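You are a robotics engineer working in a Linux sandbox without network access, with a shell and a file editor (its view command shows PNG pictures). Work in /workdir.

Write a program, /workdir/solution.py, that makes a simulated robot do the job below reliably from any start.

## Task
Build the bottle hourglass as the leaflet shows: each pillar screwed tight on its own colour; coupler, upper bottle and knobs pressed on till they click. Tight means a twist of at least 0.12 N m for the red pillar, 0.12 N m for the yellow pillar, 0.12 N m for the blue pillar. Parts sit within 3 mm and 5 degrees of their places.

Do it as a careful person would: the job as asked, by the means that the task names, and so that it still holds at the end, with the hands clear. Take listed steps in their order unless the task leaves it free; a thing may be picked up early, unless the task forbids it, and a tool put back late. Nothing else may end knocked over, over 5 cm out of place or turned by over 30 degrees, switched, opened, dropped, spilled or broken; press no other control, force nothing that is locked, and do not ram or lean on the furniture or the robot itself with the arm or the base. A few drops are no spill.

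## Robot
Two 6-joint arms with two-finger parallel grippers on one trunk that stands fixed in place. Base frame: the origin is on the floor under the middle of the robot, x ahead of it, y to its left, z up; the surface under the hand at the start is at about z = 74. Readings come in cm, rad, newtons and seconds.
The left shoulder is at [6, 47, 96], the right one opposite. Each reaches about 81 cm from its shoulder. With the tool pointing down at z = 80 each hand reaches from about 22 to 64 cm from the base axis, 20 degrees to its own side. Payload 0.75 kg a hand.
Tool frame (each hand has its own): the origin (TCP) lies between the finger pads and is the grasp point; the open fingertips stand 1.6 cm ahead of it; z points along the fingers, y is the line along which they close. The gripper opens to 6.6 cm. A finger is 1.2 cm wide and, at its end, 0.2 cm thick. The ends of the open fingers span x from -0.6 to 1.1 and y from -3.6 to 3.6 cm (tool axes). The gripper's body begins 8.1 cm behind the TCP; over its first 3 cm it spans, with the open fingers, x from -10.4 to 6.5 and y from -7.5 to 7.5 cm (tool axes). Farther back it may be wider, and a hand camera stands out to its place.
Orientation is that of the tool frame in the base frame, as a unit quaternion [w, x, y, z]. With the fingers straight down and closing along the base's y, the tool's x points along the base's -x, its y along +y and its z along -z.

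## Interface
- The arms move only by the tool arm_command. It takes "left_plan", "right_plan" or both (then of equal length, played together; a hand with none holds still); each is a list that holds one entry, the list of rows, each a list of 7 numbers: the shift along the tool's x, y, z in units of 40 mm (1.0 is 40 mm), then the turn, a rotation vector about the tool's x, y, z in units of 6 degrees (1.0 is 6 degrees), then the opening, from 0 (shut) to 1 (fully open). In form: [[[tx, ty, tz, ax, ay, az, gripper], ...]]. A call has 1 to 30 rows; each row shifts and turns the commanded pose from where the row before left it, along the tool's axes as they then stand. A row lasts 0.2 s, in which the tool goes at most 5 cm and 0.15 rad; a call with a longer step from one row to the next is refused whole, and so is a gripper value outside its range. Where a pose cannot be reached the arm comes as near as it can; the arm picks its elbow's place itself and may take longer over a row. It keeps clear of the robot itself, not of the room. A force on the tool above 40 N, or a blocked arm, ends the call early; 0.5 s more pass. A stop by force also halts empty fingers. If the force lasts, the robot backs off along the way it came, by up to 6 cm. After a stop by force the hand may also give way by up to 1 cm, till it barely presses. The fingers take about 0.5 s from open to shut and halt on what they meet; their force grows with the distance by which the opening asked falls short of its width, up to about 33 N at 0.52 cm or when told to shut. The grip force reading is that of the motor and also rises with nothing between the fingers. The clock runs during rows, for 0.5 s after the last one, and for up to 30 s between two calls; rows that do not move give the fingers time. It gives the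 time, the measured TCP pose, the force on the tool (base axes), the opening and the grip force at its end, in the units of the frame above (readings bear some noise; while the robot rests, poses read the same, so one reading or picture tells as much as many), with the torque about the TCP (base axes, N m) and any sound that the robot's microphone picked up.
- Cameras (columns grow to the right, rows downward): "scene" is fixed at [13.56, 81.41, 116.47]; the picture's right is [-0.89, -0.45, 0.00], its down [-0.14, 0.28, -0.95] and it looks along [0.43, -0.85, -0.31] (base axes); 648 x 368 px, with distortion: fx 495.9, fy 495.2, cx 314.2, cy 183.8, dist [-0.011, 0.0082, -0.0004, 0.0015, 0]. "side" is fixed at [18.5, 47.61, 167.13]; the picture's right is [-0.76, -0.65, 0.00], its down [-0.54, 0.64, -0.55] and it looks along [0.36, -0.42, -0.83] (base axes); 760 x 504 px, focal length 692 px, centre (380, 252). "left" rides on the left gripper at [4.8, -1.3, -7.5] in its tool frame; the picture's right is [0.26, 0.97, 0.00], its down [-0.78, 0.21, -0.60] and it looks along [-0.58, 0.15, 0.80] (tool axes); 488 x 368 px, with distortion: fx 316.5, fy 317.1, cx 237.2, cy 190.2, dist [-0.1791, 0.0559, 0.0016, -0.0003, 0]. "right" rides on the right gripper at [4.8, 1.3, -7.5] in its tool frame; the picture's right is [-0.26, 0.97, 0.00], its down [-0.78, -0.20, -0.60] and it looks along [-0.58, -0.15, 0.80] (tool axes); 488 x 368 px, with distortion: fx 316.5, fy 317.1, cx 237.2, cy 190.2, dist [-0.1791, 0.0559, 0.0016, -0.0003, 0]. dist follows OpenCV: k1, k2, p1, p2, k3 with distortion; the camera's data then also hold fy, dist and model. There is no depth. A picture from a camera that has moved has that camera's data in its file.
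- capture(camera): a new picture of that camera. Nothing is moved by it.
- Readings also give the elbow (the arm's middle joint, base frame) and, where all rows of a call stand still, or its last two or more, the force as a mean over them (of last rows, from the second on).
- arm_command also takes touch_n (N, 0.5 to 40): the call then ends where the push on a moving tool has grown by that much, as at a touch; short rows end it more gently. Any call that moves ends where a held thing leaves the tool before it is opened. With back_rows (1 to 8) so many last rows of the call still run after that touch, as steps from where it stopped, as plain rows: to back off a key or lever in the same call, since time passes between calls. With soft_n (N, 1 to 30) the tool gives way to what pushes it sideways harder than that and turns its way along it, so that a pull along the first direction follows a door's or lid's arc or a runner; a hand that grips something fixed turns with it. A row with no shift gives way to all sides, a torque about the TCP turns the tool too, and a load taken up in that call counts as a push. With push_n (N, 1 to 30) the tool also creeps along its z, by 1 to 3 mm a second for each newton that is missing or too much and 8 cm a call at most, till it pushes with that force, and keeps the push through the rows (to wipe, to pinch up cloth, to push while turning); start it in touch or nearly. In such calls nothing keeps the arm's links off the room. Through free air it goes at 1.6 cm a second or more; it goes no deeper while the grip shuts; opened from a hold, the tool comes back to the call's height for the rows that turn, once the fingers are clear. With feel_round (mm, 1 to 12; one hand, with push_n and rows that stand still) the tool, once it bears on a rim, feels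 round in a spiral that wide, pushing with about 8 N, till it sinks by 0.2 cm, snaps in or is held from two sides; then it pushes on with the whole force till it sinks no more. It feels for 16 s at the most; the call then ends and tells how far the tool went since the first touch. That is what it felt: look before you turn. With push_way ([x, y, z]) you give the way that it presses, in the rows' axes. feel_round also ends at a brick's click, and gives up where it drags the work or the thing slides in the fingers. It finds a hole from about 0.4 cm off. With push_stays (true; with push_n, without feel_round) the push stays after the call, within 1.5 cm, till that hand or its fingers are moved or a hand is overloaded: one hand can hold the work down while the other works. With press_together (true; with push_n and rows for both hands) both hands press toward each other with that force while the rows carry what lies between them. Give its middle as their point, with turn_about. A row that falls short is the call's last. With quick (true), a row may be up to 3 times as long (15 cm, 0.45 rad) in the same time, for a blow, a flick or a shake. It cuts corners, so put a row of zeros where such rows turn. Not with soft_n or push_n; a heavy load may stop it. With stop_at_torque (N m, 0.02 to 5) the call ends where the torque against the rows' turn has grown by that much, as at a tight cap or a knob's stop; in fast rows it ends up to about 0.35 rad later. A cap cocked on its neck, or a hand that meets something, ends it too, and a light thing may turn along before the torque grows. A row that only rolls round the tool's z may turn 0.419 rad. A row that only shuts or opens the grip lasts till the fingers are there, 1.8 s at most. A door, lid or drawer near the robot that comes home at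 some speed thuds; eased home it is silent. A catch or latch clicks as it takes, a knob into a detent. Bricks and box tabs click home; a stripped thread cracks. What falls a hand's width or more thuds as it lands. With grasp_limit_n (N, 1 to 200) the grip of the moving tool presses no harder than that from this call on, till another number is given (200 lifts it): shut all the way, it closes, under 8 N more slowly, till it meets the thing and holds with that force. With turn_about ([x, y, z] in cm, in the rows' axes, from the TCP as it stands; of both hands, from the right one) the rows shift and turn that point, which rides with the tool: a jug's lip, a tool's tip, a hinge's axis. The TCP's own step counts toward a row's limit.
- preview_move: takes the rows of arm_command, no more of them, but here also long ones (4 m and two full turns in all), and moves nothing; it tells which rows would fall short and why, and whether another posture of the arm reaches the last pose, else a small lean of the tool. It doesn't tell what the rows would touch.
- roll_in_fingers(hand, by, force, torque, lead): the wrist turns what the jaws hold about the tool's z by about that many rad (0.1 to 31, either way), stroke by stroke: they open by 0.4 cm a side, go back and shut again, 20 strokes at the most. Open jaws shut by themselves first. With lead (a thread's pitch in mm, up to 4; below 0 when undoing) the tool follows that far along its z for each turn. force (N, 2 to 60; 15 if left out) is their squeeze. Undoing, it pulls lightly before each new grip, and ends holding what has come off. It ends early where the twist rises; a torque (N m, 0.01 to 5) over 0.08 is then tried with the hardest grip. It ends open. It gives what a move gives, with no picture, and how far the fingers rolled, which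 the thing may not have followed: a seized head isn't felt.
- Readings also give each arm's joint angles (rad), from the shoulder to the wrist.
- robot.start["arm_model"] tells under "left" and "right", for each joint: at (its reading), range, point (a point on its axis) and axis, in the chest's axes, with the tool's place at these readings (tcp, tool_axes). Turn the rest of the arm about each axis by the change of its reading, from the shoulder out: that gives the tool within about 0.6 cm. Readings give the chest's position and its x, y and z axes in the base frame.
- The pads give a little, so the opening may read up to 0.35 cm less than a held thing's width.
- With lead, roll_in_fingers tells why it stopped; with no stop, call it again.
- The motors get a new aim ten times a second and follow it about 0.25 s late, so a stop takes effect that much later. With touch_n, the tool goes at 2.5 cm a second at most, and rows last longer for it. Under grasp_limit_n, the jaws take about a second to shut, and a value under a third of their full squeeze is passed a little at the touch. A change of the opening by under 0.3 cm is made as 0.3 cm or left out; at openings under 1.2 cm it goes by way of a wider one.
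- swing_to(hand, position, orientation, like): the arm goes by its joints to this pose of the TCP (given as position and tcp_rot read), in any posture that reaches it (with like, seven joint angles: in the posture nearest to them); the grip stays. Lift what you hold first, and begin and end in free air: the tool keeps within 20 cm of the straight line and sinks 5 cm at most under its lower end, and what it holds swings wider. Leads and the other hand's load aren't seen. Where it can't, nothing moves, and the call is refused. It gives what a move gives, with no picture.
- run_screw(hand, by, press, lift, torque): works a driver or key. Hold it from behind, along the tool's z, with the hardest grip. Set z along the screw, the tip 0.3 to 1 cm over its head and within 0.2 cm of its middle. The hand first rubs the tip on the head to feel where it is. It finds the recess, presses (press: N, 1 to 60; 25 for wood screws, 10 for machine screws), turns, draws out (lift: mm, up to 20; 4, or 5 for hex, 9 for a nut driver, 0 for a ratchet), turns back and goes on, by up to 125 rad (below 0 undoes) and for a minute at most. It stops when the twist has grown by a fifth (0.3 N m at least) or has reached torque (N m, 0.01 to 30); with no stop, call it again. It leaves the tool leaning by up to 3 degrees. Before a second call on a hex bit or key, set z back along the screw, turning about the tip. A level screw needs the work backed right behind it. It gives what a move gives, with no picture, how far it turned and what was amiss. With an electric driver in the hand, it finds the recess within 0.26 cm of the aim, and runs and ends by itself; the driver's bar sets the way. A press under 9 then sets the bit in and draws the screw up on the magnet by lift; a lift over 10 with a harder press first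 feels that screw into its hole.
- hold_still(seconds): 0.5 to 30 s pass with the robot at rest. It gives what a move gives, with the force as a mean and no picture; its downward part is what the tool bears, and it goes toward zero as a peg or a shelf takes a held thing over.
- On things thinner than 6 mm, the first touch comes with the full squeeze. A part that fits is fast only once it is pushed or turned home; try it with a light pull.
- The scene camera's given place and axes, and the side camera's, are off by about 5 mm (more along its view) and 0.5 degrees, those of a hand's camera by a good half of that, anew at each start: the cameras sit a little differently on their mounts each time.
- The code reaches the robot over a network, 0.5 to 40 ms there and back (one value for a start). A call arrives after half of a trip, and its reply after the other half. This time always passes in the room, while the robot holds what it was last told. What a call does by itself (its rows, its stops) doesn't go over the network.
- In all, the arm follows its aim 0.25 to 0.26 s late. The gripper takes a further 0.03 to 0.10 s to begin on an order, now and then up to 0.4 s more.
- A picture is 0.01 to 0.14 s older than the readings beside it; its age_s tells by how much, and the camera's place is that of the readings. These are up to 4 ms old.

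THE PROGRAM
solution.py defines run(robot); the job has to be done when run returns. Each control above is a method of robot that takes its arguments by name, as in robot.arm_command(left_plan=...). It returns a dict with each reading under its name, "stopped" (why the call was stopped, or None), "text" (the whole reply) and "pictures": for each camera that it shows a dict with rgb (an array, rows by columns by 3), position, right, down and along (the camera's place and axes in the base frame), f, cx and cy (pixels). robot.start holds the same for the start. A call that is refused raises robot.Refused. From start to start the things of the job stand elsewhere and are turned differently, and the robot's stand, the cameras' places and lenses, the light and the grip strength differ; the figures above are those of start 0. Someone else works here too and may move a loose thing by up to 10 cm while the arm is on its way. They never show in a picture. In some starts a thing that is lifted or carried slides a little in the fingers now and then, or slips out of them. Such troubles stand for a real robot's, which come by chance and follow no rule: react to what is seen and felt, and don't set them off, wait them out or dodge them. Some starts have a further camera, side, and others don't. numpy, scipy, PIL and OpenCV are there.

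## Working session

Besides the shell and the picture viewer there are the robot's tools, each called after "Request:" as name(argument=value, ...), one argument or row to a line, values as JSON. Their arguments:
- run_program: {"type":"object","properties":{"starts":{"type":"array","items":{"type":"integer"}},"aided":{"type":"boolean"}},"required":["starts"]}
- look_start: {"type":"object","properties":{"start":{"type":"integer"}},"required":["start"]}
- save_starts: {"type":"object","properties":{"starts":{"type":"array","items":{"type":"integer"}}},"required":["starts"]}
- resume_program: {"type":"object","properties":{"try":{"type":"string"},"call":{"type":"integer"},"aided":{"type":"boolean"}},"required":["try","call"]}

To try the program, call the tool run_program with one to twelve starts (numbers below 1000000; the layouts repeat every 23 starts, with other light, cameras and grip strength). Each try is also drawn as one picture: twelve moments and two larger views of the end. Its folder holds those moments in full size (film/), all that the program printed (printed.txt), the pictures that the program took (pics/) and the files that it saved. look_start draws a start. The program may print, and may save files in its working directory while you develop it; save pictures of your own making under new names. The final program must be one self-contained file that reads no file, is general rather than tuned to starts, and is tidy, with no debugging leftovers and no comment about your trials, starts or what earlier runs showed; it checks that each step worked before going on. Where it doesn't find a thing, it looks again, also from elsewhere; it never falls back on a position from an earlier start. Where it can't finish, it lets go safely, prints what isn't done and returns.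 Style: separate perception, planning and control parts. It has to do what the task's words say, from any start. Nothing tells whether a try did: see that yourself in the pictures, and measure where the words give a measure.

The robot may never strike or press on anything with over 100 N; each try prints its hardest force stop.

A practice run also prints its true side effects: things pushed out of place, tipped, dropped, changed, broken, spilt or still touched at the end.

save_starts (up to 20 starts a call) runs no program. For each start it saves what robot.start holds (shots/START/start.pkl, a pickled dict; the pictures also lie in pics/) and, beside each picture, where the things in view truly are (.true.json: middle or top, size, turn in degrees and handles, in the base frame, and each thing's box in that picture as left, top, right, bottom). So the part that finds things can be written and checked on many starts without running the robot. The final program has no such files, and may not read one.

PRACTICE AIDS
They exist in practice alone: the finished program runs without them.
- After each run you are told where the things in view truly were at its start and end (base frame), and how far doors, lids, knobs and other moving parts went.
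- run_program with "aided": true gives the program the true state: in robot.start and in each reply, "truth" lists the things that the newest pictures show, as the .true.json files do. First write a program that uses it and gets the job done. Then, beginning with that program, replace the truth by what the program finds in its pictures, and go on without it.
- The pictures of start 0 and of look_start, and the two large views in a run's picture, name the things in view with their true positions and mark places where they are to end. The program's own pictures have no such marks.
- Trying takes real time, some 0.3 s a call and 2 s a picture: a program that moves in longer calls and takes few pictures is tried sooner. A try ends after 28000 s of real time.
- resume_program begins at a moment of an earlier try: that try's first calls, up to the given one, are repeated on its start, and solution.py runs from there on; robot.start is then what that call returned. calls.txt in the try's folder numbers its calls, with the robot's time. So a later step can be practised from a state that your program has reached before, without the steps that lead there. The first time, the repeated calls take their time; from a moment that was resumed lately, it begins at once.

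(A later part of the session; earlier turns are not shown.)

```bash
cd /workdir; mkdir -p tools v; cat > tools/crop.py <<'E'
import sys,cv2
def crop(src,x0,y0,x1,y1,s,out):
    im=cv2.imread(src)[y0:y1,x0:x1]
    cv2.imwrite(out,cv2.resize(im,None,fx=s,fy=s,interpolation=cv2.INTER_CUBIC))
if __name__=='__main__':
    a=sys.argv
    crop(a[1],*map(int,a[2:6]),float(a[6]),a[7])
E
python3 tools/crop.py shots/0/pics/000_side.png 90 0 410 290 4 v/a.png
python3 tools/crop.py shots/0/pics/000_scene.png 80 70 460 368 3.5 v/b.png
python3 - <<'E'
import json,pickle
for s in range(40):
    t=json.load(open(f'shots/{s}/pics/000_scene.true.json'))['things']
    d=pickle.load(open(f'shots/{s}/start.pkl','rb'))
    print(s, list(d['pictures']), d['left_position'], d['right_position'], d['chest position'], d['pictures']['scene']['position'])
    if s<24:
      for x in sorted(t,key=lambda x:x['name']): print('    ',x['name'],x['centre'],x['size'],x['yaw'],x['tilt'])
E
```

```text
0 ['scene', 'right', 'left', 'side'] [31.19, 16.72, 106.84] [27.02, -10.28, 106.43] [0.03, 0.0, 96.0] [ 13.56  81.41 116.47]
     ball knob [60.5, 20.6, 75.7] [2.2, 2.1, 2.3] -84.0 0
     ball knob [39.0, 24.1, 75.1] [2.2, 2.1, 2.3] 58.0 0
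     ball knob [64.8, 38.4, 75.1] [2.2, 2.1, 2.3] -118.0 0
     blue pillar [65.0, 32.0, 86.0] [2.2, 2.2, 22.7] -90.0 0
     brass collar [55.7, 34.2, 75.0] [2.0, 2.0, 0.8] -33.0 0
     brass collar [52.1, 29.6, 75.0] [2.0, 2.0, 0.8] 156.0 0
     brass collar [59.3, 28.3, 75.0] [2.0, 2.0, 0.8] 40.0 0
     cork cup [56.2, -39.0, 75.7] [5.4, 5.4, 2.3] 158.0 0
     cork cup [44.2, -34.7, 75.7] [5.4, 5.4, 2.3] -88.0 180
     empty mini bottle [60.6, -29.7, 79.1] [4.4, 4.4, 9.0] -83.0 0
     hourglass foot [48.5, -2.0, 75.1] [15.4, 15.6, 2.2] -175.0 0
     neck coupler [64.7, -35.6, 76.1] [2.8, 2.8, 3.0] -172.0 0
     red pillar [65.0, 24.0, 86.0] [2.2, 2.2, 22.7] -90.0 0
     sand-filled mini bottle [58.0, -21.0, 79.1] [4.4, 4.4, 9.0] -74.0 0
     three-armed yoke [51.6, 18.5, 76.0] [12.4, 10.9, 1.0] 90.0 0
     yellow pillar [65.0, 16.0, 86.0] [2.2, 2.2, 22.7] -90.0 0
1 ['scene', 'right', 'left', 'side'] [31.89, 72.52, 105.51] [26.47, -11.69, 107.55] [0.0, -0.0, 95.99] [-19.86  86.46 132.38]
     ball knob [53.0, 34.9, 75.7] [2.2, 2.1, 2.3] -78.0 0
     ball knob [57.3, 32.0, 75.7] [2.2, 2.1, 2.3] 155.0 0
     ball knob [46.7, 27.3, 75.7] [2.2, 2.1, 2.3] 76.0 0
     blue pillar [65.0, 32.0, 86.0] [2.2, 2.2, 22.7] -90.0 0
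     brass collar [39.4, 27.0, 74.4] [2.0, 2.0, 0.8] -173.0 0
     brass collar [62.0, 28.3, 75.0] [2.0, 2.0, 0.8] 112.0 0
     brass collar [62.1, 20.5, 75.0] [2.0, 2.0, 0.8] -175.0 0
     cork cup [49.1, -38.7, 75.7] [5.4, 5.4, 2.3] -164.0 0
     cork cup [40.9, -34.2, 75.7] [5.4, 5.4, 2.3] -103.0 180
     empty mini bottle [58.1, -38.3, 79.1] [4.4, 4.4, 9.0] -103.0 0
     hourglass foot [46.3, -2.0, 75.1] [15.4, 15.6, 2.2] -107.0 0
     neck coupler [46.4, -22.9, 76.1] [2.8, 2.8, 3.0] -8.0 0
     red pillar [65.0, 24.0, 86.0] [2.2, 2.2, 22.7] -90.0 0
     sand-filled mini bottle [56.4, -28.7, 79.1] [4.4, 4.4, 9.0] 117.0 0
     three-armed yoke [51.6, 18.5, 76.0] [12.4, 10.9, 1.0] 90.0 0
     yellow pillar [65.0, 16.0, 86.0] [2.2, 2.2, 22.7] -90.0 0
2 ['scene', 'right', 'left', 'side'] [33.82, 10.23, 99.62] [31.6, -15.69, 103.03] [-0.03, -0.0, 95.99] [ 15.48 112.44 119.07]
     ball knob [56.6, 21.7, 75.7] [2.2, 2.1, 2.3] 175.0 0
     ball knob [61.0, 9.2, 75.7] [2.2, 2.1, 2.3] 68.0 0
     ball knob [54.8, 26.7, 75.7] [2.2, 2.1, 2.3] 47.0 0
     blue pillar [64.3, 25.8, 86.0] [2.2, 2.2, 22.7] -88.0 0
     brass collar [41.6, 19.2, 75.0] [2.0, 2.0, 0.8] -43.0 0
     brass collar [53.4, 33.5, 74.4] [2.0, 2.0, 0.8] -164.0 0
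     brass collar [47.0, 23.6, 75.0] [2.0, 2.0, 0.8] 109.0 0
     cork cup [45.2, -31.2, 75.7] [5.4, 5.4, 2.3] 29.0 0
     cork cup [40.6, -39.1, 75.7] [5.4, 5.4, 2.3] -95.0 180
     empty mini bottle [49.8, -41.4, 79.1] [4.4, 4.4, 9.0] -41.0 0
     hourglass foot [47.1, -6.5, 75.1] [15.4, 15.6, 2.2] -82.0 0
     neck coupler [53.4, -27.4, 76.1] [2.8, 2.8, 3.0] -70.0 0
     red pillar [64.5, 17.8, 86.0] [2.2, 2.2, 22.7] -88.0 0
     sand-filled mini bottle [56.5, -33.7, 79.1] [4.4, 4.4, 9.0] -22.0 0
     three-armed yoke [51.3, 11.9, 76.0] [12.4, 10.9, 1.0] 92.0 0
     yellow pillar [64.8, 9.8, 86.0] [2.2, 2.2, 22.7] -88.0 0
3 ['scene', 'right', 'left', 'side'] [37.93, 17.39, 99.68] [34.01, -9.34, 102.29] [-0.0, 0.0, 96.0] [  1.63 109.97 137.91]
     ball knob [60.4, 23.5, 75.7] [2.2, 2.1, 2.3] -140.0 0
     ball knob [34.4, 35.9, 75.0] [2.2, 2.1, 2.3] 109.0 99
     ball knob [54.4, 32.9, 75.7] [2.2, 2.1, 2.3] 141.0 0
     blue pillar [65.3, 31.3, 86.0] [2.2, 2.2, 22.7] -90.0 0
     brass collar [39.2, 11.8, 74.4] [2.0, 2.0, 0.8] -116.0 0
     brass collar [49.2, 30.2, 75.0] [2.0, 2.0, 0.8] 9.0 0
     brass collar [68.4, 38.1, 74.4] [2.0, 2.0, 0.8] -117.0 0
     cork cup [47.0, -19.3, 75.7] [5.4, 5.4, 2.3] 22.0 0
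     cork cup [39.9, -35.1, 75.7] [5.4, 5.4, 2.3] -93.0 180
     empty mini bottle [42.9, -28.4, 79.1] [4.4, 4.4, 9.0] -66.0 0
     hourglass foot [49.8, -1.3, 75.1] [15.4, 15.6, 2.2] 165.0 0
     neck coupler [50.3, -26.8, 76.1] [2.8, 2.8, 3.0] -8.0 0
     red pillar [65.3, 23.3, 86.0] [2.2, 2.2, 22.7] -90.0 0
     sand-filled mini bottle [59.6, -27.1, 79.1] [4.4, 4.4, 9.0] 132.0 0
     three-armed yoke [51.9, 17.8, 76.0] [12.4, 10.9, 1.0] 90.0 0
     yellow pillar [65.3, 15.3, 86.0] [2.2, 2.2, 22.7] -90.0 0
4 ['scene', 'right', 'left', 'side'] [33.45, 11.42, 99.63] [36.53, -20.12, 99.73] [0.01, 0.0, 96.0] [ 25.55  78.15 110.79]
     ball knob [42.6, 14.3, 75.7] [2.2, 2.1, 2.3] -142.0 0
     ball knob [61.1, 23.1, 75.7] [2.2, 2.1, 2.3] -157.0 0
     ball knob [42.0, 4.9, 75.1] [2.2, 2.1, 2.3] 108.0 0
     blue pillar [65.0, 27.0, 86.0] [2.2, 2.2, 22.7] -90.0 0
     brass collar [55.6, 4.7, 74.4] [2.0, 2.0, 0.8] -109.0 0
     brass collar [52.1, 22.4, 75.0] [2.0, 2.0, 0.8] 83.0 0
     brass collar [56.5, 29.3, 75.0] [2.0, 2.0, 0.8] -88.0 0
     cork cup [42.4, -29.8, 75.7] [5.4, 5.4, 2.3] 14.0 0
     cork cup [45.3, -40.0, 75.7] [5.4, 5.4, 2.3] -91.0 180
     empty mini bottle [60.1, -35.0, 79.1] [4.4, 4.4, 9.0] -175.0 0
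     hourglass foot [48.4, -7.4, 75.1] [15.4, 15.6, 2.2] -88.0 0
     neck coupler [54.2, -31.8, 76.1] [2.8, 2.8, 3.0] -179.0 0
     red pillar [65.0, 19.0, 86.0] [2.2, 2.2, 22.7] -90.0 0
     sand-filled mini bottle [65.3, -26.2, 79.1] [4.4, 4.4, 9.0] 150.0 0
     three-armed yoke [51.6, 13.5, 76.0] [12.4, 10.9, 1.0] 90.0 0
     yellow pillar [65.0, 11.0, 86.0] [2.2, 2.2, 22.7] -90.0 0
5 ['scene', 'right', 'left', 'side'] [31.55, 15.98, 104.66] [33.95, -9.2, 99.59] [-0.0, -0.02, 96.0] [ 24.08  82.22 125.78]
     ball knob [34.0, 28.1, 75.1] [2.2, 2.1, 2.3] 90.0 120
     ball knob [43.2, 17.5, 75.7] [2.2, 2.1, 2.3] -19.0 0
     ball knob [61.3, 34.9, 75.7] [2.2, 2.1, 2.3] -171.0 0
     blue pillar [65.0, 32.0, 86.0] [2.2, 2.2, 22.7] -90.0 0
     brass collar [58.0, 28.1, 75.0] [2.0, 2.0, 0.8] -54.0 0
     brass collar [60.1, 15.6, 75.0] [2.0, 2.0, 0.8] 41.0 0
     brass collar [44.0, 38.0, 74.4] [2.0, 2.0, 0.8] -11.0 0
     cork cup [41.2, -31.1, 75.7] [5.4, 5.4, 2.3] -101.0 0
     cork cup [45.3, -38.6, 75.7] [5.4, 5.4, 2.3] -80.0 180
     empty mini bottle [53.1, -36.8, 79.1] [4.4, 4.4, 9.0] -120.0 0
     hourglass foot [45.7, -2.1, 75.1] [15.4, 15.6, 2.2] 94.0 0
     neck coupler [53.1, -28.6, 76.1] [2.8, 2.8, 3.0] 125.0 0
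     red pillar [65.0, 24.0, 86.0] [2.2, 2.2, 22.7] -90.0 0
     sand-filled mini bottle [61.1, -25.9, 79.1] [4.4, 4.4, 9.0] -133.0 0
     three-armed yoke [51.6, 18.5, 76.0] [12.4, 10.9, 1.0] 90.0 0
     yellow pillar [65.0, 16.0, 86.0] [2.2, 2.2, 22.7] -90.0 0
6 ['scene', 'right', 'left', 'side'] [31.65, 72.6, 102.86] [33.86, -9.63, 99.63] [0.0, -0.02, 95.98] [ -7.61 102.86 117.34]
     ball knob [42.7, 17.7, 75.7] [2.2, 2.1, 2.3] -86.0 0
     ball knob [60.0, 17.0, 75.7] [2.2, 2.1, 2.3] -48.0 0
     ball knob [59.7, 34.3, 75.7] [2.2, 2.1, 2.3] -167.0 0
     blue pillar [65.0, 32.0, 86.0] [2.2, 2.2, 22.7] -90.0 0
     brass collar [39.2, 22.2, 74.4] [2.0, 2.0, 0.8] -79.0 0
     brass collar [42.8, 26.0, 75.0] [2.0, 2.0, 0.8] 93.0 0
     brass collar [55.4, 28.9, 75.0] [2.0, 2.0, 0.8] 73.0 0
     cork cup [61.5, -21.3, 75.7] [5.4, 5.4, 2.3] 178.0 0
     cork cup [41.5, -30.1, 75.7] [5.4, 5.4, 2.3] -111.0 180
     empty mini bottle [58.0, -36.5, 79.1] [4.4, 4.4, 9.0] -111.0 0
     hourglass foot [56.6, 0.8, 75.1] [15.4, 15.6, 2.2] 178.0 0
     neck coupler [49.3, -34.0, 76.1] [2.8, 2.8, 3.0] -23.0 0
     red pillar [65.0, 24.0, 86.0] [2.2, 2.2, 22.7] -90.0 0
     sand-filled mini bottle [52.7, -21.9, 79.1] [4.4, 4.4, 9.0] 32.0 0
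     three-armed yoke [51.6, 18.5, 76.0] [12.4, 10.9, 1.0] 90.0 0
     yellow pillar [65.0, 16.0, 86.0] [2.2, 2.2, 22.7] -90.0 0
7 ['scene', 'right', 'left', 'side'] [33.35, 11.81, 99.68] [30.72, -17.49, 106.32] [0.01, -0.0, 95.99] [  4.63 103.39 126.71]
     ball knob [49.1, 25.3, 75.7] [2.2, 2.1, 2.3] 31.0 0
     ball knob [60.8, 16.3, 75.7] [2.2, 2.1, 2.3] 22.0 0
     ball knob [61.0, 10.6, 75.7] [2.2, 2.1, 2.3] 137.0 0
     blue pillar [65.0, 22.0, 86.0] [2.2, 2.2, 22.7] -90.0 0
     brass collar [53.2, 18.1, 75.0] [2.0, 2.0, 0.8] -176.0 0
     brass collar [54.4, 28.4, 74.4] [2.0, 2.0, 0.8] -3.0 0
     brass collar [42.6, 12.8, 75.0] [2.0, 2.0, 0.8] 163.0 0
     cork cup [40.8, -26.4, 75.7] [5.4, 5.4, 2.3] 133.0 0
     cork cup [43.3, -44.4, 75.7] [5.4, 5.4, 2.3] -92.0 180
     empty mini bottle [50.9, -43.1, 79.1] [4.4, 4.4, 9.0] 177.0 0
     hourglass foot [46.0, -11.3, 75.1] [15.4, 15.6, 2.2] -96.0 0
     neck coupler [51.0, -30.4, 76.1] [2.8, 2.8, 3.0] -17.0 0
     red pillar [65.0, 14.0, 86.0] [2.2, 2.2, 22.7] -90.0 0
     sand-filled mini bottle [60.2, -36.0, 79.1] [4.4, 4.4, 9.0] 83.0 0
     three-armed yoke [51.6, 8.5, 76.0] [12.4, 10.9, 1.0] 90.0 0
     yellow pillar [65.0, 6.0, 86.0] [2.2, 2.2, 22.7] -90.0 0
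8 ['scene', 'right', 'left', 'side'] [33.42, 70.86, 106.3] [26.57, -11.41, 107.74] [-0.01, -0.01, 96.0] [  0.48 104.97 119.71]
     ball knob [61.0, 38.9, 75.0] [2.2, 2.1, 2.3] -150.0 81
     ball knob [66.8, 38.2, 75.0] [2.2, 2.1, 2.3] 43.0 99
     ball knob [55.3, 28.8, 75.7] [2.2, 2.1, 2.3] -12.0 0
     blue pillar [65.0, 27.0, 86.0] [2.2, 2.2, 22.7] -90.0 0
     brass collar [59.7, 26.9, 75.0] [2.0, 2.0, 0.8] -16.0 0
     brass collar [39.2, 19.7, 74.4] [2.0, 2.0, 0.8] 71.0 0
     brass collar [42.1, 8.1, 75.0] [2.0, 2.0, 0.8] 2.0 0
     cork cup [43.8, -31.7, 75.7] [5.4, 5.4, 2.3] -101.0 0
     cork cup [46.8, -39.8, 75.7] [5.4, 5.4, 2.3] -91.0 180
     empty mini bottle [57.0, -26.7, 79.1] [4.4, 4.4, 9.0] 59.0 0
     hourglass foot [53.0, -6.9, 75.1] [15.4, 15.6, 2.2] 155.0 0
     neck coupler [36.7, -43.8, 75.4] [2.8, 2.8, 3.0] -94.0 90
     red pillar [65.0, 19.0, 86.0] [2.2, 2.2, 22.7] -90.0 0
     sand-filled mini bottle [54.5, -40.7, 79.1] [4.4, 4.4, 9.0] 132.0 0
     three-armed yoke [51.6, 13.5, 76.0] [12.4, 10.9, 1.0] 90.0 0
     yellow pillar [65.0, 11.0, 86.0] [2.2, 2.2, 22.7] -90.0 0
9 ['scene', 'right', 'left', 'side'] [31.15, 16.84, 107.88] [27.13, -9.96, 106.82] [-0.02, -0.01, 95.99] [ 22.42  84.   113.14]
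     ball knob [44.6, 16.6, 75.7] [2.2, 2.1, 2.3] -179.0 0
     ball knob [43.3, 36.3, 75.7] [2.2, 2.1, 2.3] -108.0 0
     ball knob [56.1, 33.2, 75.7] [2.2, 2.1, 2.3] 34.0 0
     blue pillar [65.9, 34.0, 86.0] [2.2, 2.2, 22.7] -91.0 0
     brass collar [61.0, 32.4, 75.0] [2.0, 2.0, 0.8] -16.0 0
     brass collar [39.6, 23.0, 74.4] [2.0, 2.0, 0.8] -77.0 0
     brass collar [61.6, 24.9, 75.0] [2.0, 2.0, 0.8] 23.0 0
     cork cup [47.4, -27.5, 75.7] [5.4, 5.4, 2.3] -81.0 0
     cork cup [46.9, -36.9, 75.7] [5.4, 5.4, 2.3] -80.0 180
     empty mini bottle [60.1, -28.1, 79.1] [4.4, 4.4, 9.0] 57.0 0
     hourglass foot [42.4, -0.9, 75.1] [15.4, 15.6, 2.2] -165.0 0
     neck coupler [53.7, -36.9, 76.1] [2.8, 2.8, 3.0] 104.0 0
     red pillar [65.8, 26.0, 86.0] [2.2, 2.2, 22.7] -91.0 0
     sand-filled mini bottle [61.9, -20.0, 79.1] [4.4, 4.4, 9.0] -80.0 0
     three-armed yoke [52.4, 20.7, 76.0] [12.4, 10.9, 1.0] 89.0 0
     yellow pillar [65.7, 18.0, 86.0] [2.2, 2.2, 22.7] -91.0 0
10 ['scene', 'right', 'left', 'side'] [33.12, 12.48, 103.7] [37.55, -18.15, 99.7] [-0.02, -0.0, 96.01] [ -6.58 100.18 134.35]
     ball knob [57.1, 30.3, 75.7] [2.2, 2.1, 2.3] 107.0 0
     ball knob [44.5, 28.2, 75.7] [2.2, 2.1, 2.3] -82.0 0
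     ball knob [41.9, 13.4, 75.7] [2.2, 2.1, 2.3] -108.0 0
     blue pillar [63.8, 33.3, 86.0] [2.2, 2.2, 22.7] -89.0 0
     brass collar [52.3, 34.9, 75.0] [2.0, 2.0, 0.8] -134.0 0
     brass collar [41.0, 20.6, 75.0] [2.0, 2.0, 0.8] -128.0 0
     brass collar [59.0, 21.6, 75.0] [2.0, 2.0, 0.8] 101.0 0
     cork cup [53.3, -21.9, 75.7] [5.4, 5.4, 2.3] 143.0 0
     cork cup [42.7, -34.7, 75.7] [5.4, 5.4, 2.3] -94.0 180
     empty mini bottle [56.0, -38.7, 79.1] [4.4, 4.4, 9.0] 114.0 0
     hourglass foot [49.8, -1.6, 75.1] [15.4, 15.6, 2.2] 112.0 0
     neck coupler [62.8, -18.3, 76.1] [2.8, 2.8, 3.0] 164.0 0
     red pillar [63.9, 25.3, 86.0] [2.2, 2.2, 22.7] -89.0 0
     sand-filled mini bottle [61.0, -25.4, 79.1] [4.4, 4.4, 9.0] 177.0 0
     three-armed yoke [50.6, 19.6, 76.0] [12.4, 10.9, 1.0] 91.0 0
     yellow pillar [64.0, 17.3, 86.0] [2.2, 2.2, 22.7] -89.0 0
11 ['scene', 'right', 'left', 'side'] [30.65, 73.48, 98.94] [26.98, -10.38, 107.36] [-0.0, 0.01, 96.0] [ 54.13 148.43 138.68]
     ball knob [54.1, 29.1, 75.7] [2.2, 2.1, 2.3] -122.0 0
     ball knob [62.6, 19.5, 75.7] [2.2, 2.1, 2.3] -8.0 0
     ball knob [39.8, 38.4, 75.1] [2.2, 2.1, 2.3] 64.0 0
     blue pillar [65.0, 32.0, 86.0] [2.2, 2.2, 22.7] -90.0 0
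     brass collar [39.2, 20.1, 74.4] [2.0, 2.0, 0.8] -108.0 0
     brass collar [67.9, 27.6, 75.0] [2.0, 2.0, 0.8] 15.0 0
     brass collar [47.2, 34.7, 75.0] [2.0, 2.0, 0.8] -15.0 0
     cork cup [45.7, -17.4, 75.7] [5.4, 5.4, 2.3] 67.0 0
     cork cup [40.8, -35.2, 75.7] [5.4, 5.4, 2.3] -98.0 180
     empty mini bottle [60.7, -30.7, 79.1] [4.4, 4.4, 9.0] 53.0 0
     hourglass foot [46.8, -1.9, 75.1] [15.4, 15.6, 2.2] -64.0 0
     neck coupler [53.4, -31.4, 76.1] [2.8, 2.8, 3.0] 131.0 0
     red pillar [65.0, 24.0, 86.0] [2.2, 2.2, 22.7] -90.0 0
     sand-filled mini bottle [58.2, -22.2, 79.1] [4.4, 4.4, 9.0] 28.0 0
     three-armed yoke [51.6, 18.5, 76.0] [12.4, 10.9, 1.0] 90.0 0
     yellow pillar [65.0, 16.0, 86.0] [2.2, 2.2, 22.7] -90.0 0
12 ['scene', 'right', 'left', 'side'] [35.01, 22.85, 104.94] [34.39, -7.36, 99.56] [0.01, 0.02, 96.0] [ -2.4  111.78 122.05]
     ball knob [39.1, 29.9, 75.1] [2.2, 2.1, 2.3] -22.0 0
     ball knob [61.0, 25.8, 75.7] [2.2, 2.1, 2.3] -88.0 0
     ball knob [67.4, 27.7, 75.7] [2.2, 2.1, 2.3] -98.0 0
     blue pillar [65.0, 32.0, 86.0] [2.2, 2.2, 22.7] -90.0 0
     brass collar [46.8, 38.4, 74.4] [2.0, 2.0, 0.8] 79.0 0
     brass collar [65.2, 9.9, 74.4] [2.0, 2.0, 0.8] 43.0 0
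     brass collar [39.3, 24.6, 74.4] [2.0, 2.0, 0.8] -112.0 0
     cork cup [39.4, -17.6, 75.7] [5.4, 5.4, 2.3] 60.0 0
     cork cup [43.3, -32.3, 75.7] [5.4, 5.4, 2.3] -93.0 180
     empty mini bottle [50.3, -16.9, 79.1] [4.4, 4.4, 9.0] 176.0 0
     hourglass foot [47.5, -0.1, 75.1] [15.4, 15.6, 2.2] -93.0 0
     neck coupler [40.0, -25.6, 76.1] [2.8, 2.8, 3.0] 90.0 0
     red pillar [65.0, 24.0, 86.0] [2.2, 2.2, 22.7] -90.0 0
     sand-filled mini bottle [54.4, -33.8, 79.1] [4.4, 4.4, 9.0] 118.0 0
     three-armed yoke [51.6, 18.5, 76.0] [12.4, 10.9, 1.0] 90.0 0
     yellow pillar [65.0, 16.0, 86.0] [2.2, 2.2, 22.7] -90.0 0
13 ['scene', 'right', 'left', 'side'] [32.33, 14.4, 104.1] [37.9, -17.45, 99.71] [-0.01, 0.0, 95.99] [ 29.28  82.81 108.25]
     ball knob [39.1, 29.1, 75.1] [2.2, 2.1, 2.3] 56.0 0
     ball knob [61.6, 15.2, 75.7] [2.2, 2.1, 2.3] 59.0 0
     ball knob [42.4, 15.1, 75.7] [2.2, 2.1, 2.3] -12.0 0
     blue pillar [65.0, 27.0, 86.0] [2.2, 2.2, 22.7] -90.0 0
     brass collar [58.2, 28.3, 75.0] [2.0, 2.0, 0.8] 98.0 0
     brass collar [50.9, 33.4, 74.4] [2.0, 2.0, 0.8] 106.0 0
     brass collar [52.4, 25.8, 75.0] [2.0, 2.0, 0.8] -80.0 0
     cork cup [46.4, -21.7, 75.7] [5.4, 5.4, 2.3] -119.0 0
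     cork cup [44.2, -40.3, 75.7] [5.4, 5.4, 2.3] -81.0 180
     empty mini bottle [60.8, -32.0, 79.1] [4.4, 4.4, 9.0] 174.0 0
     hourglass foot [49.4, -5.4, 75.1] [15.4, 15.6, 2.2] -82.0 0
     neck coupler [51.6, -35.7, 76.1] [2.8, 2.8, 3.0] 105.0 0
     red pillar [65.0, 19.0, 86.0] [2.2, 2.2, 22.7] -90.0 0
     sand-filled mini bottle [60.3, -22.7, 79.1] [4.4, 4.4, 9.0] -43.0 0
     three-armed yoke [51.6, 13.5, 76.0] [12.4, 10.9, 1.0] 90.0 0
     yellow pillar [65.0, 11.0, 86.0] [2.2, 2.2, 22.7] -90.0 0
14 ['scene', 'right', 'left', 'side'] [29.93, 19.06, 110.54] [32.84, -12.96, 105.27] [0.02, -0.01, 95.99] [  1.57  68.89 127.75]
     ball knob [59.8, 21.9, 75.7] [2.2, 2.1, 2.3] 73.0 0
     ball knob [42.5, 39.2, 75.0] [2.2, 2.1, 2.3] 11.0 99
     ball knob [58.1, 27.8, 75.7] [2.2, 2.1, 2.3] 123.0 0
     blue pillar [64.4, 31.5, 86.0] [2.2, 2.2, 22.7] -88.0 0
     brass collar [49.8, 37.2, 74.4] [2.0, 2.0, 0.8] -31.0 0
     brass collar [50.0, 30.5, 75.0] [2.0, 2.0, 0.8] -157.0 0
     brass collar [58.7, 32.0, 75.0] [2.0, 2.0, 0.8] -144.0 0
     cork cup [50.2, -37.8, 75.7] [5.4, 5.4, 2.3] -14.0 0
     cork cup [41.9, -34.9, 75.7] [5.4, 5.4, 2.3] -96.0 180
     empty mini bottle [49.2, -19.9, 79.1] [4.4, 4.4, 9.0] 133.0 0
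     hourglass foot [48.6, -2.7, 75.1] [15.4, 15.6, 2.2] -78.0 0
     neck coupler [63.4, -28.3, 76.1] [2.8, 2.8, 3.0] -3.0 0
     red pillar [64.7, 23.5, 86.0] [2.2, 2.2, 22.7] -88.0 0
     sand-filled mini bottle [56.7, -21.3, 79.1] [4.4, 4.4, 9.0] -28.0 0
     three-armed yoke [51.5, 17.5, 76.0] [12.4, 10.9, 1.0] 92.0 0
     yellow pillar [65.0, 15.5, 86.0] [2.2, 2.2, 22.7] -88.0 0
15 ['scene', 'right', 'left', 'side'] [32.44, 14.12, 103.25] [33.12, -12.22, 99.66] [0.01, -0.02, 96.0] [ 25.54  76.22 126.36]
     ball knob [60.1, 29.0, 75.7] [2.2, 2.1, 2.3] 101.0 0
     ball knob [60.8, 22.4, 75.7] [2.2, 2.1, 2.3] -150.0 0
     ball knob [44.2, 24.9, 75.1] [2.2, 2.1, 2.3] -23.0 0
     blue pillar [70.0, 27.0, 86.0] [2.2, 2.2, 22.7] -90.0 0
     brass collar [66.2, 20.3, 75.0] [2.0, 2.0, 0.8] 136.0 0
     brass collar [64.0, 30.5, 75.0] [2.0, 2.0, 0.8] 164.0 0
     brass collar [49.8, 33.4, 74.4] [2.0, 2.0, 0.8] -50.0 0
     cork cup [56.2, -20.9, 75.7] [5.4, 5.4, 2.3] 74.0 0
     cork cup [47.3, -37.0, 75.7] [5.4, 5.4, 2.3] -95.0 180
     empty mini bottle [60.7, -37.3, 79.1] [4.4, 4.4, 9.0] 37.0 0
     hourglass foot [48.3, -5.4, 75.1] [15.4, 15.6, 2.2] 3.0 0
     neck coupler [53.0, -39.5, 76.1] [2.8, 2.8, 3.0] -21.0 0
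     red pillar [70.0, 19.0, 86.0] [2.2, 2.2, 22.7] -90.0 0
     sand-filled mini bottle [65.2, -28.1, 79.1] [4.4, 4.4, 9.0] -29.0 0
     three-armed yoke [56.6, 13.5, 76.0] [12.4, 10.9, 1.0] 90.0 0
     yellow pillar [70.0, 11.0, 86.0] [2.2, 2.2, 22.7] -90.0 0
16 ['scene', 'right', 'left', 'side'] [31.63, 15.85, 108.4] [27.52, -8.74, 107.32] [0.0, 0.0, 96.01] [  4.6   76.65 122.48]
     ball knob [63.4, 42.8, 75.1] [2.2, 2.1, 2.3] 138.0 120
     ball knob [59.4, 20.3, 75.7] [2.2, 2.1, 2.3] 79.0 0
     ball knob [58.2, 35.0, 75.7] [2.2, 2.1, 2.3] 75.0 0
     blue pillar [64.4, 31.5, 86.0] [2.2, 2.2, 22.7] -90.0 0
     brass collar [54.0, 30.1, 75.0] [2.0, 2.0, 0.8] -138.0 0
     brass collar [51.0, 38.4, 74.4] [2.0, 2.0, 0.8] 0.0 0
     brass collar [60.8, 25.4, 75.0] [2.0, 2.0, 0.8] -86.0 0
     cork cup [56.3, -17.3, 75.7] [5.4, 5.4, 2.3] -121.0 0
     cork cup [45.7, -33.5, 75.7] [5.4, 5.4, 2.3] -93.0 180
     empty mini bottle [61.4, -30.3, 79.1] [4.4, 4.4, 9.0] -84.0 0
     hourglass foot [55.8, -0.8, 75.1] [15.4, 15.6, 2.2] 77.0 0
     neck coupler [36.5, -16.6, 75.4] [2.8, 2.8, 3.0] 94.0 90
     red pillar [64.4, 23.5, 86.0] [2.2, 2.2, 22.7] -90.0 0
     sand-filled mini bottle [64.1, -20.5, 79.1] [4.4, 4.4, 9.0] -93.0 0
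     three-armed yoke [51.0, 18.0, 76.0] [12.4, 10.9, 1.0] 90.0 0
     yellow pillar [64.4, 15.5, 86.0] [2.2, 2.2, 22.7] -90.0 0
17 ['scene', 'right', 'left', 'side'] [31.16, 73.08, 102.22] [32.46, -13.86, 99.69] [-0.0, 0.01, 95.99] [ 53.27 111.35 135.35]
     ball knob [61.0, 26.7, 75.7] [2.2, 2.1, 2.3] -155.0 0
     ball knob [59.9, 18.0, 75.7] [2.2, 2.1, 2.3] -114.0 0
     ball knob [61.2, 44.1, 75.0] [2.2, 2.1, 2.3] -149.0 81
     blue pillar [65.0, 32.0, 86.0] [2.2, 2.2, 22.7] -90.0 0
     brass collar [61.0, 33.2, 75.0] [2.0, 2.0, 0.8] -4.0 0
     brass collar [55.6, 32.3, 75.0] [2.0, 2.0, 0.8] 14.0 0
     brass collar [42.6, 21.9, 75.0] [2.0, 2.0, 0.8] -136.0 0
     cork cup [49.7, -13.3, 75.7] [5.4, 5.4, 2.3] -114.0 0
     cork cup [46.9, -32.0, 75.7] [5.4, 5.4, 2.3] -89.0 180
     empty mini bottle [57.8, -30.3, 79.1] [4.4, 4.4, 9.0] -109.0 0
     hourglass foot [49.0, 0.9, 75.1] [15.4, 15.6, 2.2] 92.0 0
     neck coupler [66.2, -26.4, 76.1] [2.8, 2.8, 3.0] 39.0 0
     red pillar [65.0, 24.0, 86.0] [2.2, 2.2, 22.7] -90.0 0
     sand-filled mini bottle [45.8, -23.7, 79.1] [4.4, 4.4, 9.0] -97.0 0
     three-armed yoke [51.6, 18.5, 76.0] [12.4, 10.9, 1.0] 90.0 0
     yellow pillar [65.0, 16.0, 86.0] [2.2, 2.2, 22.7] -90.0 0
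18 ['scene', 'right', 'left', 'side'] [39.22, 26.23, 105.72] [34.19, -8.46, 101.86] [-0.01, -0.0, 96.0] [ -1.4   76.64 121.04]
     ball knob [57.2, 33.4, 75.7] [2.2, 2.1, 2.3] -108.0 0
     ball knob [54.8, 27.2, 75.7] [2.2, 2.1, 2.3] -88.0 0
     ball knob [61.8, 28.5, 75.7] [2.2, 2.1, 2.3] 14.0 0
     blue pillar [65.5, 30.7, 86.0] [2.2, 2.2, 22.7] -90.0 0
     brass collar [44.1, 17.9, 75.0] [2.0, 2.0, 0.8] -68.0 0
     brass collar [39.8, 29.5, 74.4] [2.0, 2.0, 0.8] 113.0 0
     brass collar [40.0, 38.2, 74.4] [2.0, 2.0, 0.8] -73.0 0
     cork cup [51.2, -35.8, 75.7] [5.4, 5.4, 2.3] -16.0 0
     cork cup [41.3, -38.0, 75.7] [5.4, 5.4, 2.3] -81.0 180
     empty mini bottle [47.1, -26.8, 79.1] [4.4, 4.4, 9.0] 55.0 0
     hourglass foot [52.6, -2.6, 75.1] [15.4, 15.6, 2.2] 8.0 0
     neck coupler [62.1, -29.4, 76.1] [2.8, 2.8, 3.0] -64.0 0
     red pillar [65.5, 22.7, 86.0] [2.2, 2.2, 22.7] -90.0 0
     sand-filled mini bottle [55.3, -24.2, 79.1] [4.4, 4.4, 9.0] -77.0 0
     three-armed yoke [52.1, 17.3, 76.0] [12.4, 10.9, 1.0] 90.0 0
     yellow pillar [65.4, 14.7, 86.0] [2.2, 2.2, 22.7] -90.0 0
19 ['scene', 'right', 'left', 'side'] [33.96, 9.65, 102.37] [37.41, -18.41, 99.72] [0.0, -0.01, 96.0] [ 13.99  73.38 111.13]
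     ball knob [49.0, 29.9, 75.7] [2.2, 2.1, 2.3] 130.0 0
     ball knob [51.1, 23.7, 75.7] [2.2, 2.1, 2.3] -164.0 0
     ball knob [57.1, 25.3, 75.7] [2.2, 2.1, 2.3] 66.0 0
     blue pillar [62.9, 25.2, 86.0] [2.2, 2.2, 22.7] -95.0 0
     brass collar [44.2, 28.6, 75.0] [2.0, 2.0, 0.8] 168.0 0
     brass collar [39.1, 16.7, 75.0] [2.0, 2.0, 0.8] -162.0 0
     brass collar [63.7, 21.0, 75.0] [2.0, 2.0, 0.8] 75.0 0
     cork cup [40.1, -26.2, 75.2] [5.4, 5.4, 2.3] -85.0 7
     cork cup [46.0, -40.7, 75.7] [5.4, 5.4, 2.3] -94.0 180
     empty mini bottle [56.1, -40.5, 79.1] [4.4, 4.4, 9.0] 87.0 0
     hourglass foot [46.7, -8.4, 75.1] [15.4, 15.6, 2.2] -101.0 0
     neck coupler [55.2, -26.1, 76.1] [2.8, 2.8, 3.0] -109.0 0
     red pillar [62.2, 17.2, 86.0] [2.2, 2.2, 22.7] -95.0 0
     sand-filled mini bottle [60.5, -29.5, 79.1] [4.4, 4.4, 9.0] 86.0 0
     three-armed yoke [48.3, 13.0, 76.0] [12.4, 10.9, 1.0] 85.0 0
     yellow pillar [61.4, 9.2, 86.0] [2.2, 2.2, 22.7] -95.0 0
20 ['scene', 'right', 'left', 'side'] [37.7, 17.91, 99.71] [33.6, -10.59, 99.62] [0.02, 0.01, 96.02] [  1.14  80.16 114.52]
     ball knob [44.5, 32.1, 75.7] [2.2, 2.1, 2.3] 177.0 0
     ball knob [54.5, 35.5, 75.7] [2.2, 2.1, 2.3] -120.0 0
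     ball knob [61.9, 11.8, 75.2] [2.2, 2.1, 2.3] 175.0 0
     blue pillar [62.9, 33.8, 86.0] [2.2, 2.2, 22.7] -95.0 0
     brass collar [39.2, 16.9, 75.0] [2.0, 2.0, 0.8] -136.0 0
     brass collar [39.6, 24.5, 75.0] [2.0, 2.0, 0.8] -139.0 0
     brass collar [41.0, 38.3, 75.0] [2.0, 2.0, 0.8] 90.0 0
     cork cup [47.8, -23.8, 75.7] [5.4, 5.4, 2.3] -33.0 0
     cork cup [45.4, -38.4, 75.7] [5.4, 5.4, 2.3] -76.0 180
     empty mini bottle [57.2, -34.3, 79.1] [4.4, 4.4, 9.0] 21.0 0
     hourglass foot [46.0, -0.1, 75.1] [15.4, 15.6, 2.2] -90.0 0
     neck coupler [65.2, -26.4, 76.1] [2.8, 2.8, 3.0] -168.0 0
     red pillar [62.2, 25.8, 86.0] [2.2, 2.2, 22.7] -95.0 0
     sand-filled mini bottle [57.4, -24.5, 79.1] [4.4, 4.4, 9.0] 19.0 0
     three-armed yoke [48.5, 21.4, 76.0] [12.4, 10.9, 1.0] 85.0 0
     yellow pillar [61.6, 17.8, 86.0] [2.2, 2.2, 22.7] -95.0 0
21 ['scene', 'right', 'left', 'side'] [31.06, 17.12, 111.13] [33.76, -10.2, 104.04] [-0.01, -0.0, 95.99] [ 25.28  84.07 120.92]
     ball knob [60.3, 20.8, 75.7] [2.2, 2.1, 2.3] 94.0 0
     ball knob [40.3, 9.9, 75.1] [2.2, 2.1, 2.3] -87.0 0
     ball knob [52.7, 38.3, 75.1] [2.2, 2.1, 2.3] 132.0 0
     blue pillar [65.0, 32.0, 86.0] [2.2, 2.2, 22.7] -90.0 0
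     brass collar [40.1, 38.0, 74.4] [2.0, 2.0, 0.8] 145.0 0
     brass collar [62.2, 27.9, 75.0] [2.0, 2.0, 0.8] -73.0 0
     brass collar [43.0, 21.4, 75.0] [2.0, 2.0, 0.8] 53.0 0
     cork cup [39.1, -13.7, 75.3] [5.4, 5.4, 2.3] -29.0 23
     cork cup [44.9, -30.2, 75.7] [5.4, 5.4, 2.3] -97.0 180
     empty mini bottle [62.5, -32.3, 79.1] [4.4, 4.4, 9.0] -97.0 0
     hourglass foot [54.6, 0.8, 75.1] [15.4, 15.6, 2.2] -3.0 0
     neck coupler [55.3, -31.7, 76.1] [2.8, 2.8, 3.0] 133.0 0
     red pillar [65.0, 24.0, 86.0] [2.2, 2.2, 22.7] -90.0 0
     sand-filled mini bottle [56.2, -16.8, 79.1] [4.4, 4.4, 9.0] 160.0 0
     three-armed yoke [51.6, 18.5, 76.0] [12.4, 10.9, 1.0] 90.0 0
     yellow pillar [65.0, 16.0, 86.0] [2.2, 2.2, 22.7] -90.0 0
22 ['scene', 'right', 'left', 'side'] [33.05, 12.53, 99.69] [33.11, -12.04, 99.65] [-0.0, -0.01, 96.0] [  2.71 108.62 129.79]
     ball knob [44.9, 21.8, 75.1] [2.2, 2.1, 2.3] 63.0 0
     ball knob [47.1, 38.2, 75.1] [2.2, 2.1, 2.3] 92.0 0
     ball knob [65.7, 18.2, 75.7] [2.2, 2.1, 2.3] 84.0 0
     blue pillar [70.7, 30.6, 86.0] [2.2, 2.2, 22.7] -90.0 0
     brass collar [60.9, 26.2, 75.0] [2.0, 2.0, 0.8] -124.0 0
     brass collar [52.5, 33.9, 75.0] [2.0, 2.0, 0.8] 112.0 0
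     brass collar [48.3, 11.9, 75.0] [2.0, 2.0, 0.8] 107.0 0
     cork cup [51.9, -19.0, 75.7] [5.4, 5.4, 2.3] -16.0 0
     cork cup [45.1, -37.0, 75.7] [5.4, 5.4, 2.3] -81.0 180
     empty mini bottle [62.6, -34.3, 79.1] [4.4, 4.4, 9.0] -81.0 0
     hourglass foot [55.2, -3.6, 75.1] [15.4, 15.6, 2.2] -1.0 0
     neck coupler [49.7, -26.0, 76.1] [2.8, 2.8, 3.0] 6.0 0
     red pillar [70.7, 22.6, 86.0] [2.2, 2.2, 22.7] -90.0 0
     sand-filled mini bottle [58.1, -27.7, 79.1] [4.4, 4.4, 9.0] -20.0 0
     three-armed yoke [57.3, 17.2, 76.0] [12.4, 10.9, 1.0] 90.0 0
     yellow pillar [70.6, 14.6, 86.0] [2.2, 2.2, 22.7] -90.0 0
23 ['scene', 'right', 'left', 'side'] [31.87, 72.62, 109.45] [33.42, -11.25, 99.62] [-0.0, 0.0, 96.0] [  0.26 107.1  114.75]
     ball knob [60.5, 20.6, 75.7] [2.2, 2.1, 2.3] -84.0 0
     ball knob [39.0, 24.1, 75.1] [2.2, 2.1, 2.3] 58.0 0
     ball knob [64.8, 38.4, 75.1] [2.2, 2.1, 2.3] -118.0 0
     blue pillar [65.0, 32.0, 86.0] [2.2, 2.2, 22.7] -90.0 0
     brass collar [55.7, 34.2, 75.0] [2.0, 2.0, 0.8] -33.0 0
     brass collar [52.1, 29.6, 75.0] [2.0, 2.0, 0.8] 156.0 0
     brass collar [59.3, 28.3, 75.0] [2.0, 2.0, 0.8] 40.0 0
     cork cup [56.2, -39.0, 75.7] [5.4, 5.4, 2.3] 158.0 0
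     cork cup [44.2, -34.7, 75.7] [5.4, 5.4, 2.3] -88.0 180
     empty mini bottle [60.6, -29.7, 79.1] [4.4, 4.4, 9.0] -83.0 0
     hourglass foot [48.5, -2.0, 75.1] [15.4, 15.6, 2.2] -175.0 0
     neck coupler [64.7, -35.6, 76.1] [2.8, 2.8, 3.0] -172.0 0
     red pillar [65.0, 24.0, 86.0] [2.2, 2.2, 22.7] -90.0 0
     sand-filled mini bottle [58.0, -21.0, 79.1] [4.4, 4.4, 9.0] -74.0 0
     three-armed yoke [51.6, 18.5, 76.0] [12.4, 10.9, 1.0] 90.0 0
     yellow pillar [65.0, 16.0, 86.0] [2.2, 2.2, 22.7] -90.0 0
24 ['scene', 'right', 'left', 'side'] [31.79, 72.44, 101.42] [32.81, -13.05, 103.05] [-0.01, 0.02, 96.01] [ 21.07 114.27 116.27]
25 ['scene', 'right', 'left', 'side'] [34.1, 69.94, 104.62] [32.58, -13.59, 103.29] [-0.01, 0.01, 96.0] [ 53.03 113.83 119.82]
26 ['scene', 'right', 'left', 'side'] [37.55, 18.31, 99.72] [34.26, -8.25, 102.48] [-0.01, 0.0, 96.0] [  2.82  77.4  114.75]
27 ['scene', 'right', 'left', 'side'] [33.94, 70.32, 108.28] [31.49, -16.02, 103.37] [0.0, -0.01, 96.0] [ 79.53 108.24 124.4 ]
28 ['scene', 'right', 'left', 'side'] [37.79, 17.68, 99.68] [33.88, -9.58, 102.5] [0.01, -0.02, 96.0] [  1.41 148.77 152.33]
29 ['scene', 'right', 'left', 'side'] [31.64, 72.6, 103.31] [31.7, -15.56, 102.98] [-0.0, 0.02, 96.0] [-13.05  95.51 128.08]
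30 ['scene', 'right', 'left', 'side'] [33.98, 9.82, 99.67] [30.65, -17.63, 108.71] [0.01, 0.02, 96.0] [  3.17 105.17 117.28]
31 ['scene', 'right', 'left', 'side'] [33.44, 70.88, 107.11] [36.29, -20.62, 99.77] [-0.01, 0.01, 95.99] [ 50.04 112.58 127.99]
32 ['scene', 'right', 'left', 'side'] [37.03, 19.38, 99.77] [32.8, -13.12, 104.66] [0.0, -0.01, 96.0] [ 11.62  80.77 111.21]
33 ['scene', 'right', 'left', 'side'] [32.88, 13.07, 104.25] [31.66, -15.7, 103.85] [0.0, 0.01, 96.0] [  2.78 103.05 138.55]
34 ['scene', 'right', 'left', 'side'] [30.48, 18.01, 109.54] [32.64, -13.5, 99.72] [0.01, 0.02, 96.01] [-10.08 104.82 128.59]
35 ['scene', 'right', 'left', 'side'] [30.09, 18.76, 110.13] [28.26, -5.62, 106.67] [0.0, 0.0, 96.0] [ 28.6   81.27 127.38]
36 ['scene', 'right', 'left', 'side'] [33.13, 12.42, 101.86] [31.95, -15.19, 106.28] [-0.0, 0.01, 95.99] [  5.    73.9  114.02]
37 ['scene', 'right', 'left', 'side'] [30.6, 17.93, 108.6] [33.25, -11.81, 99.68] [-0.0, 0.01, 95.99] [  6.62  71.34 129.23]
38 ['scene', 'right', 'left', 'side'] [32.45, 14.11, 102.26] [31.6, -15.92, 107.85] [-0.0, -0.01, 96.01] [ -2.62 105.99 120.29]
39 ['scene', 'right', 'left', 'side'] [41.31, 21.47, 99.63] [26.94, -10.38, 106.72] [0.0, 0.02, 96.01] [  0.47 116.64 118.37]
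```

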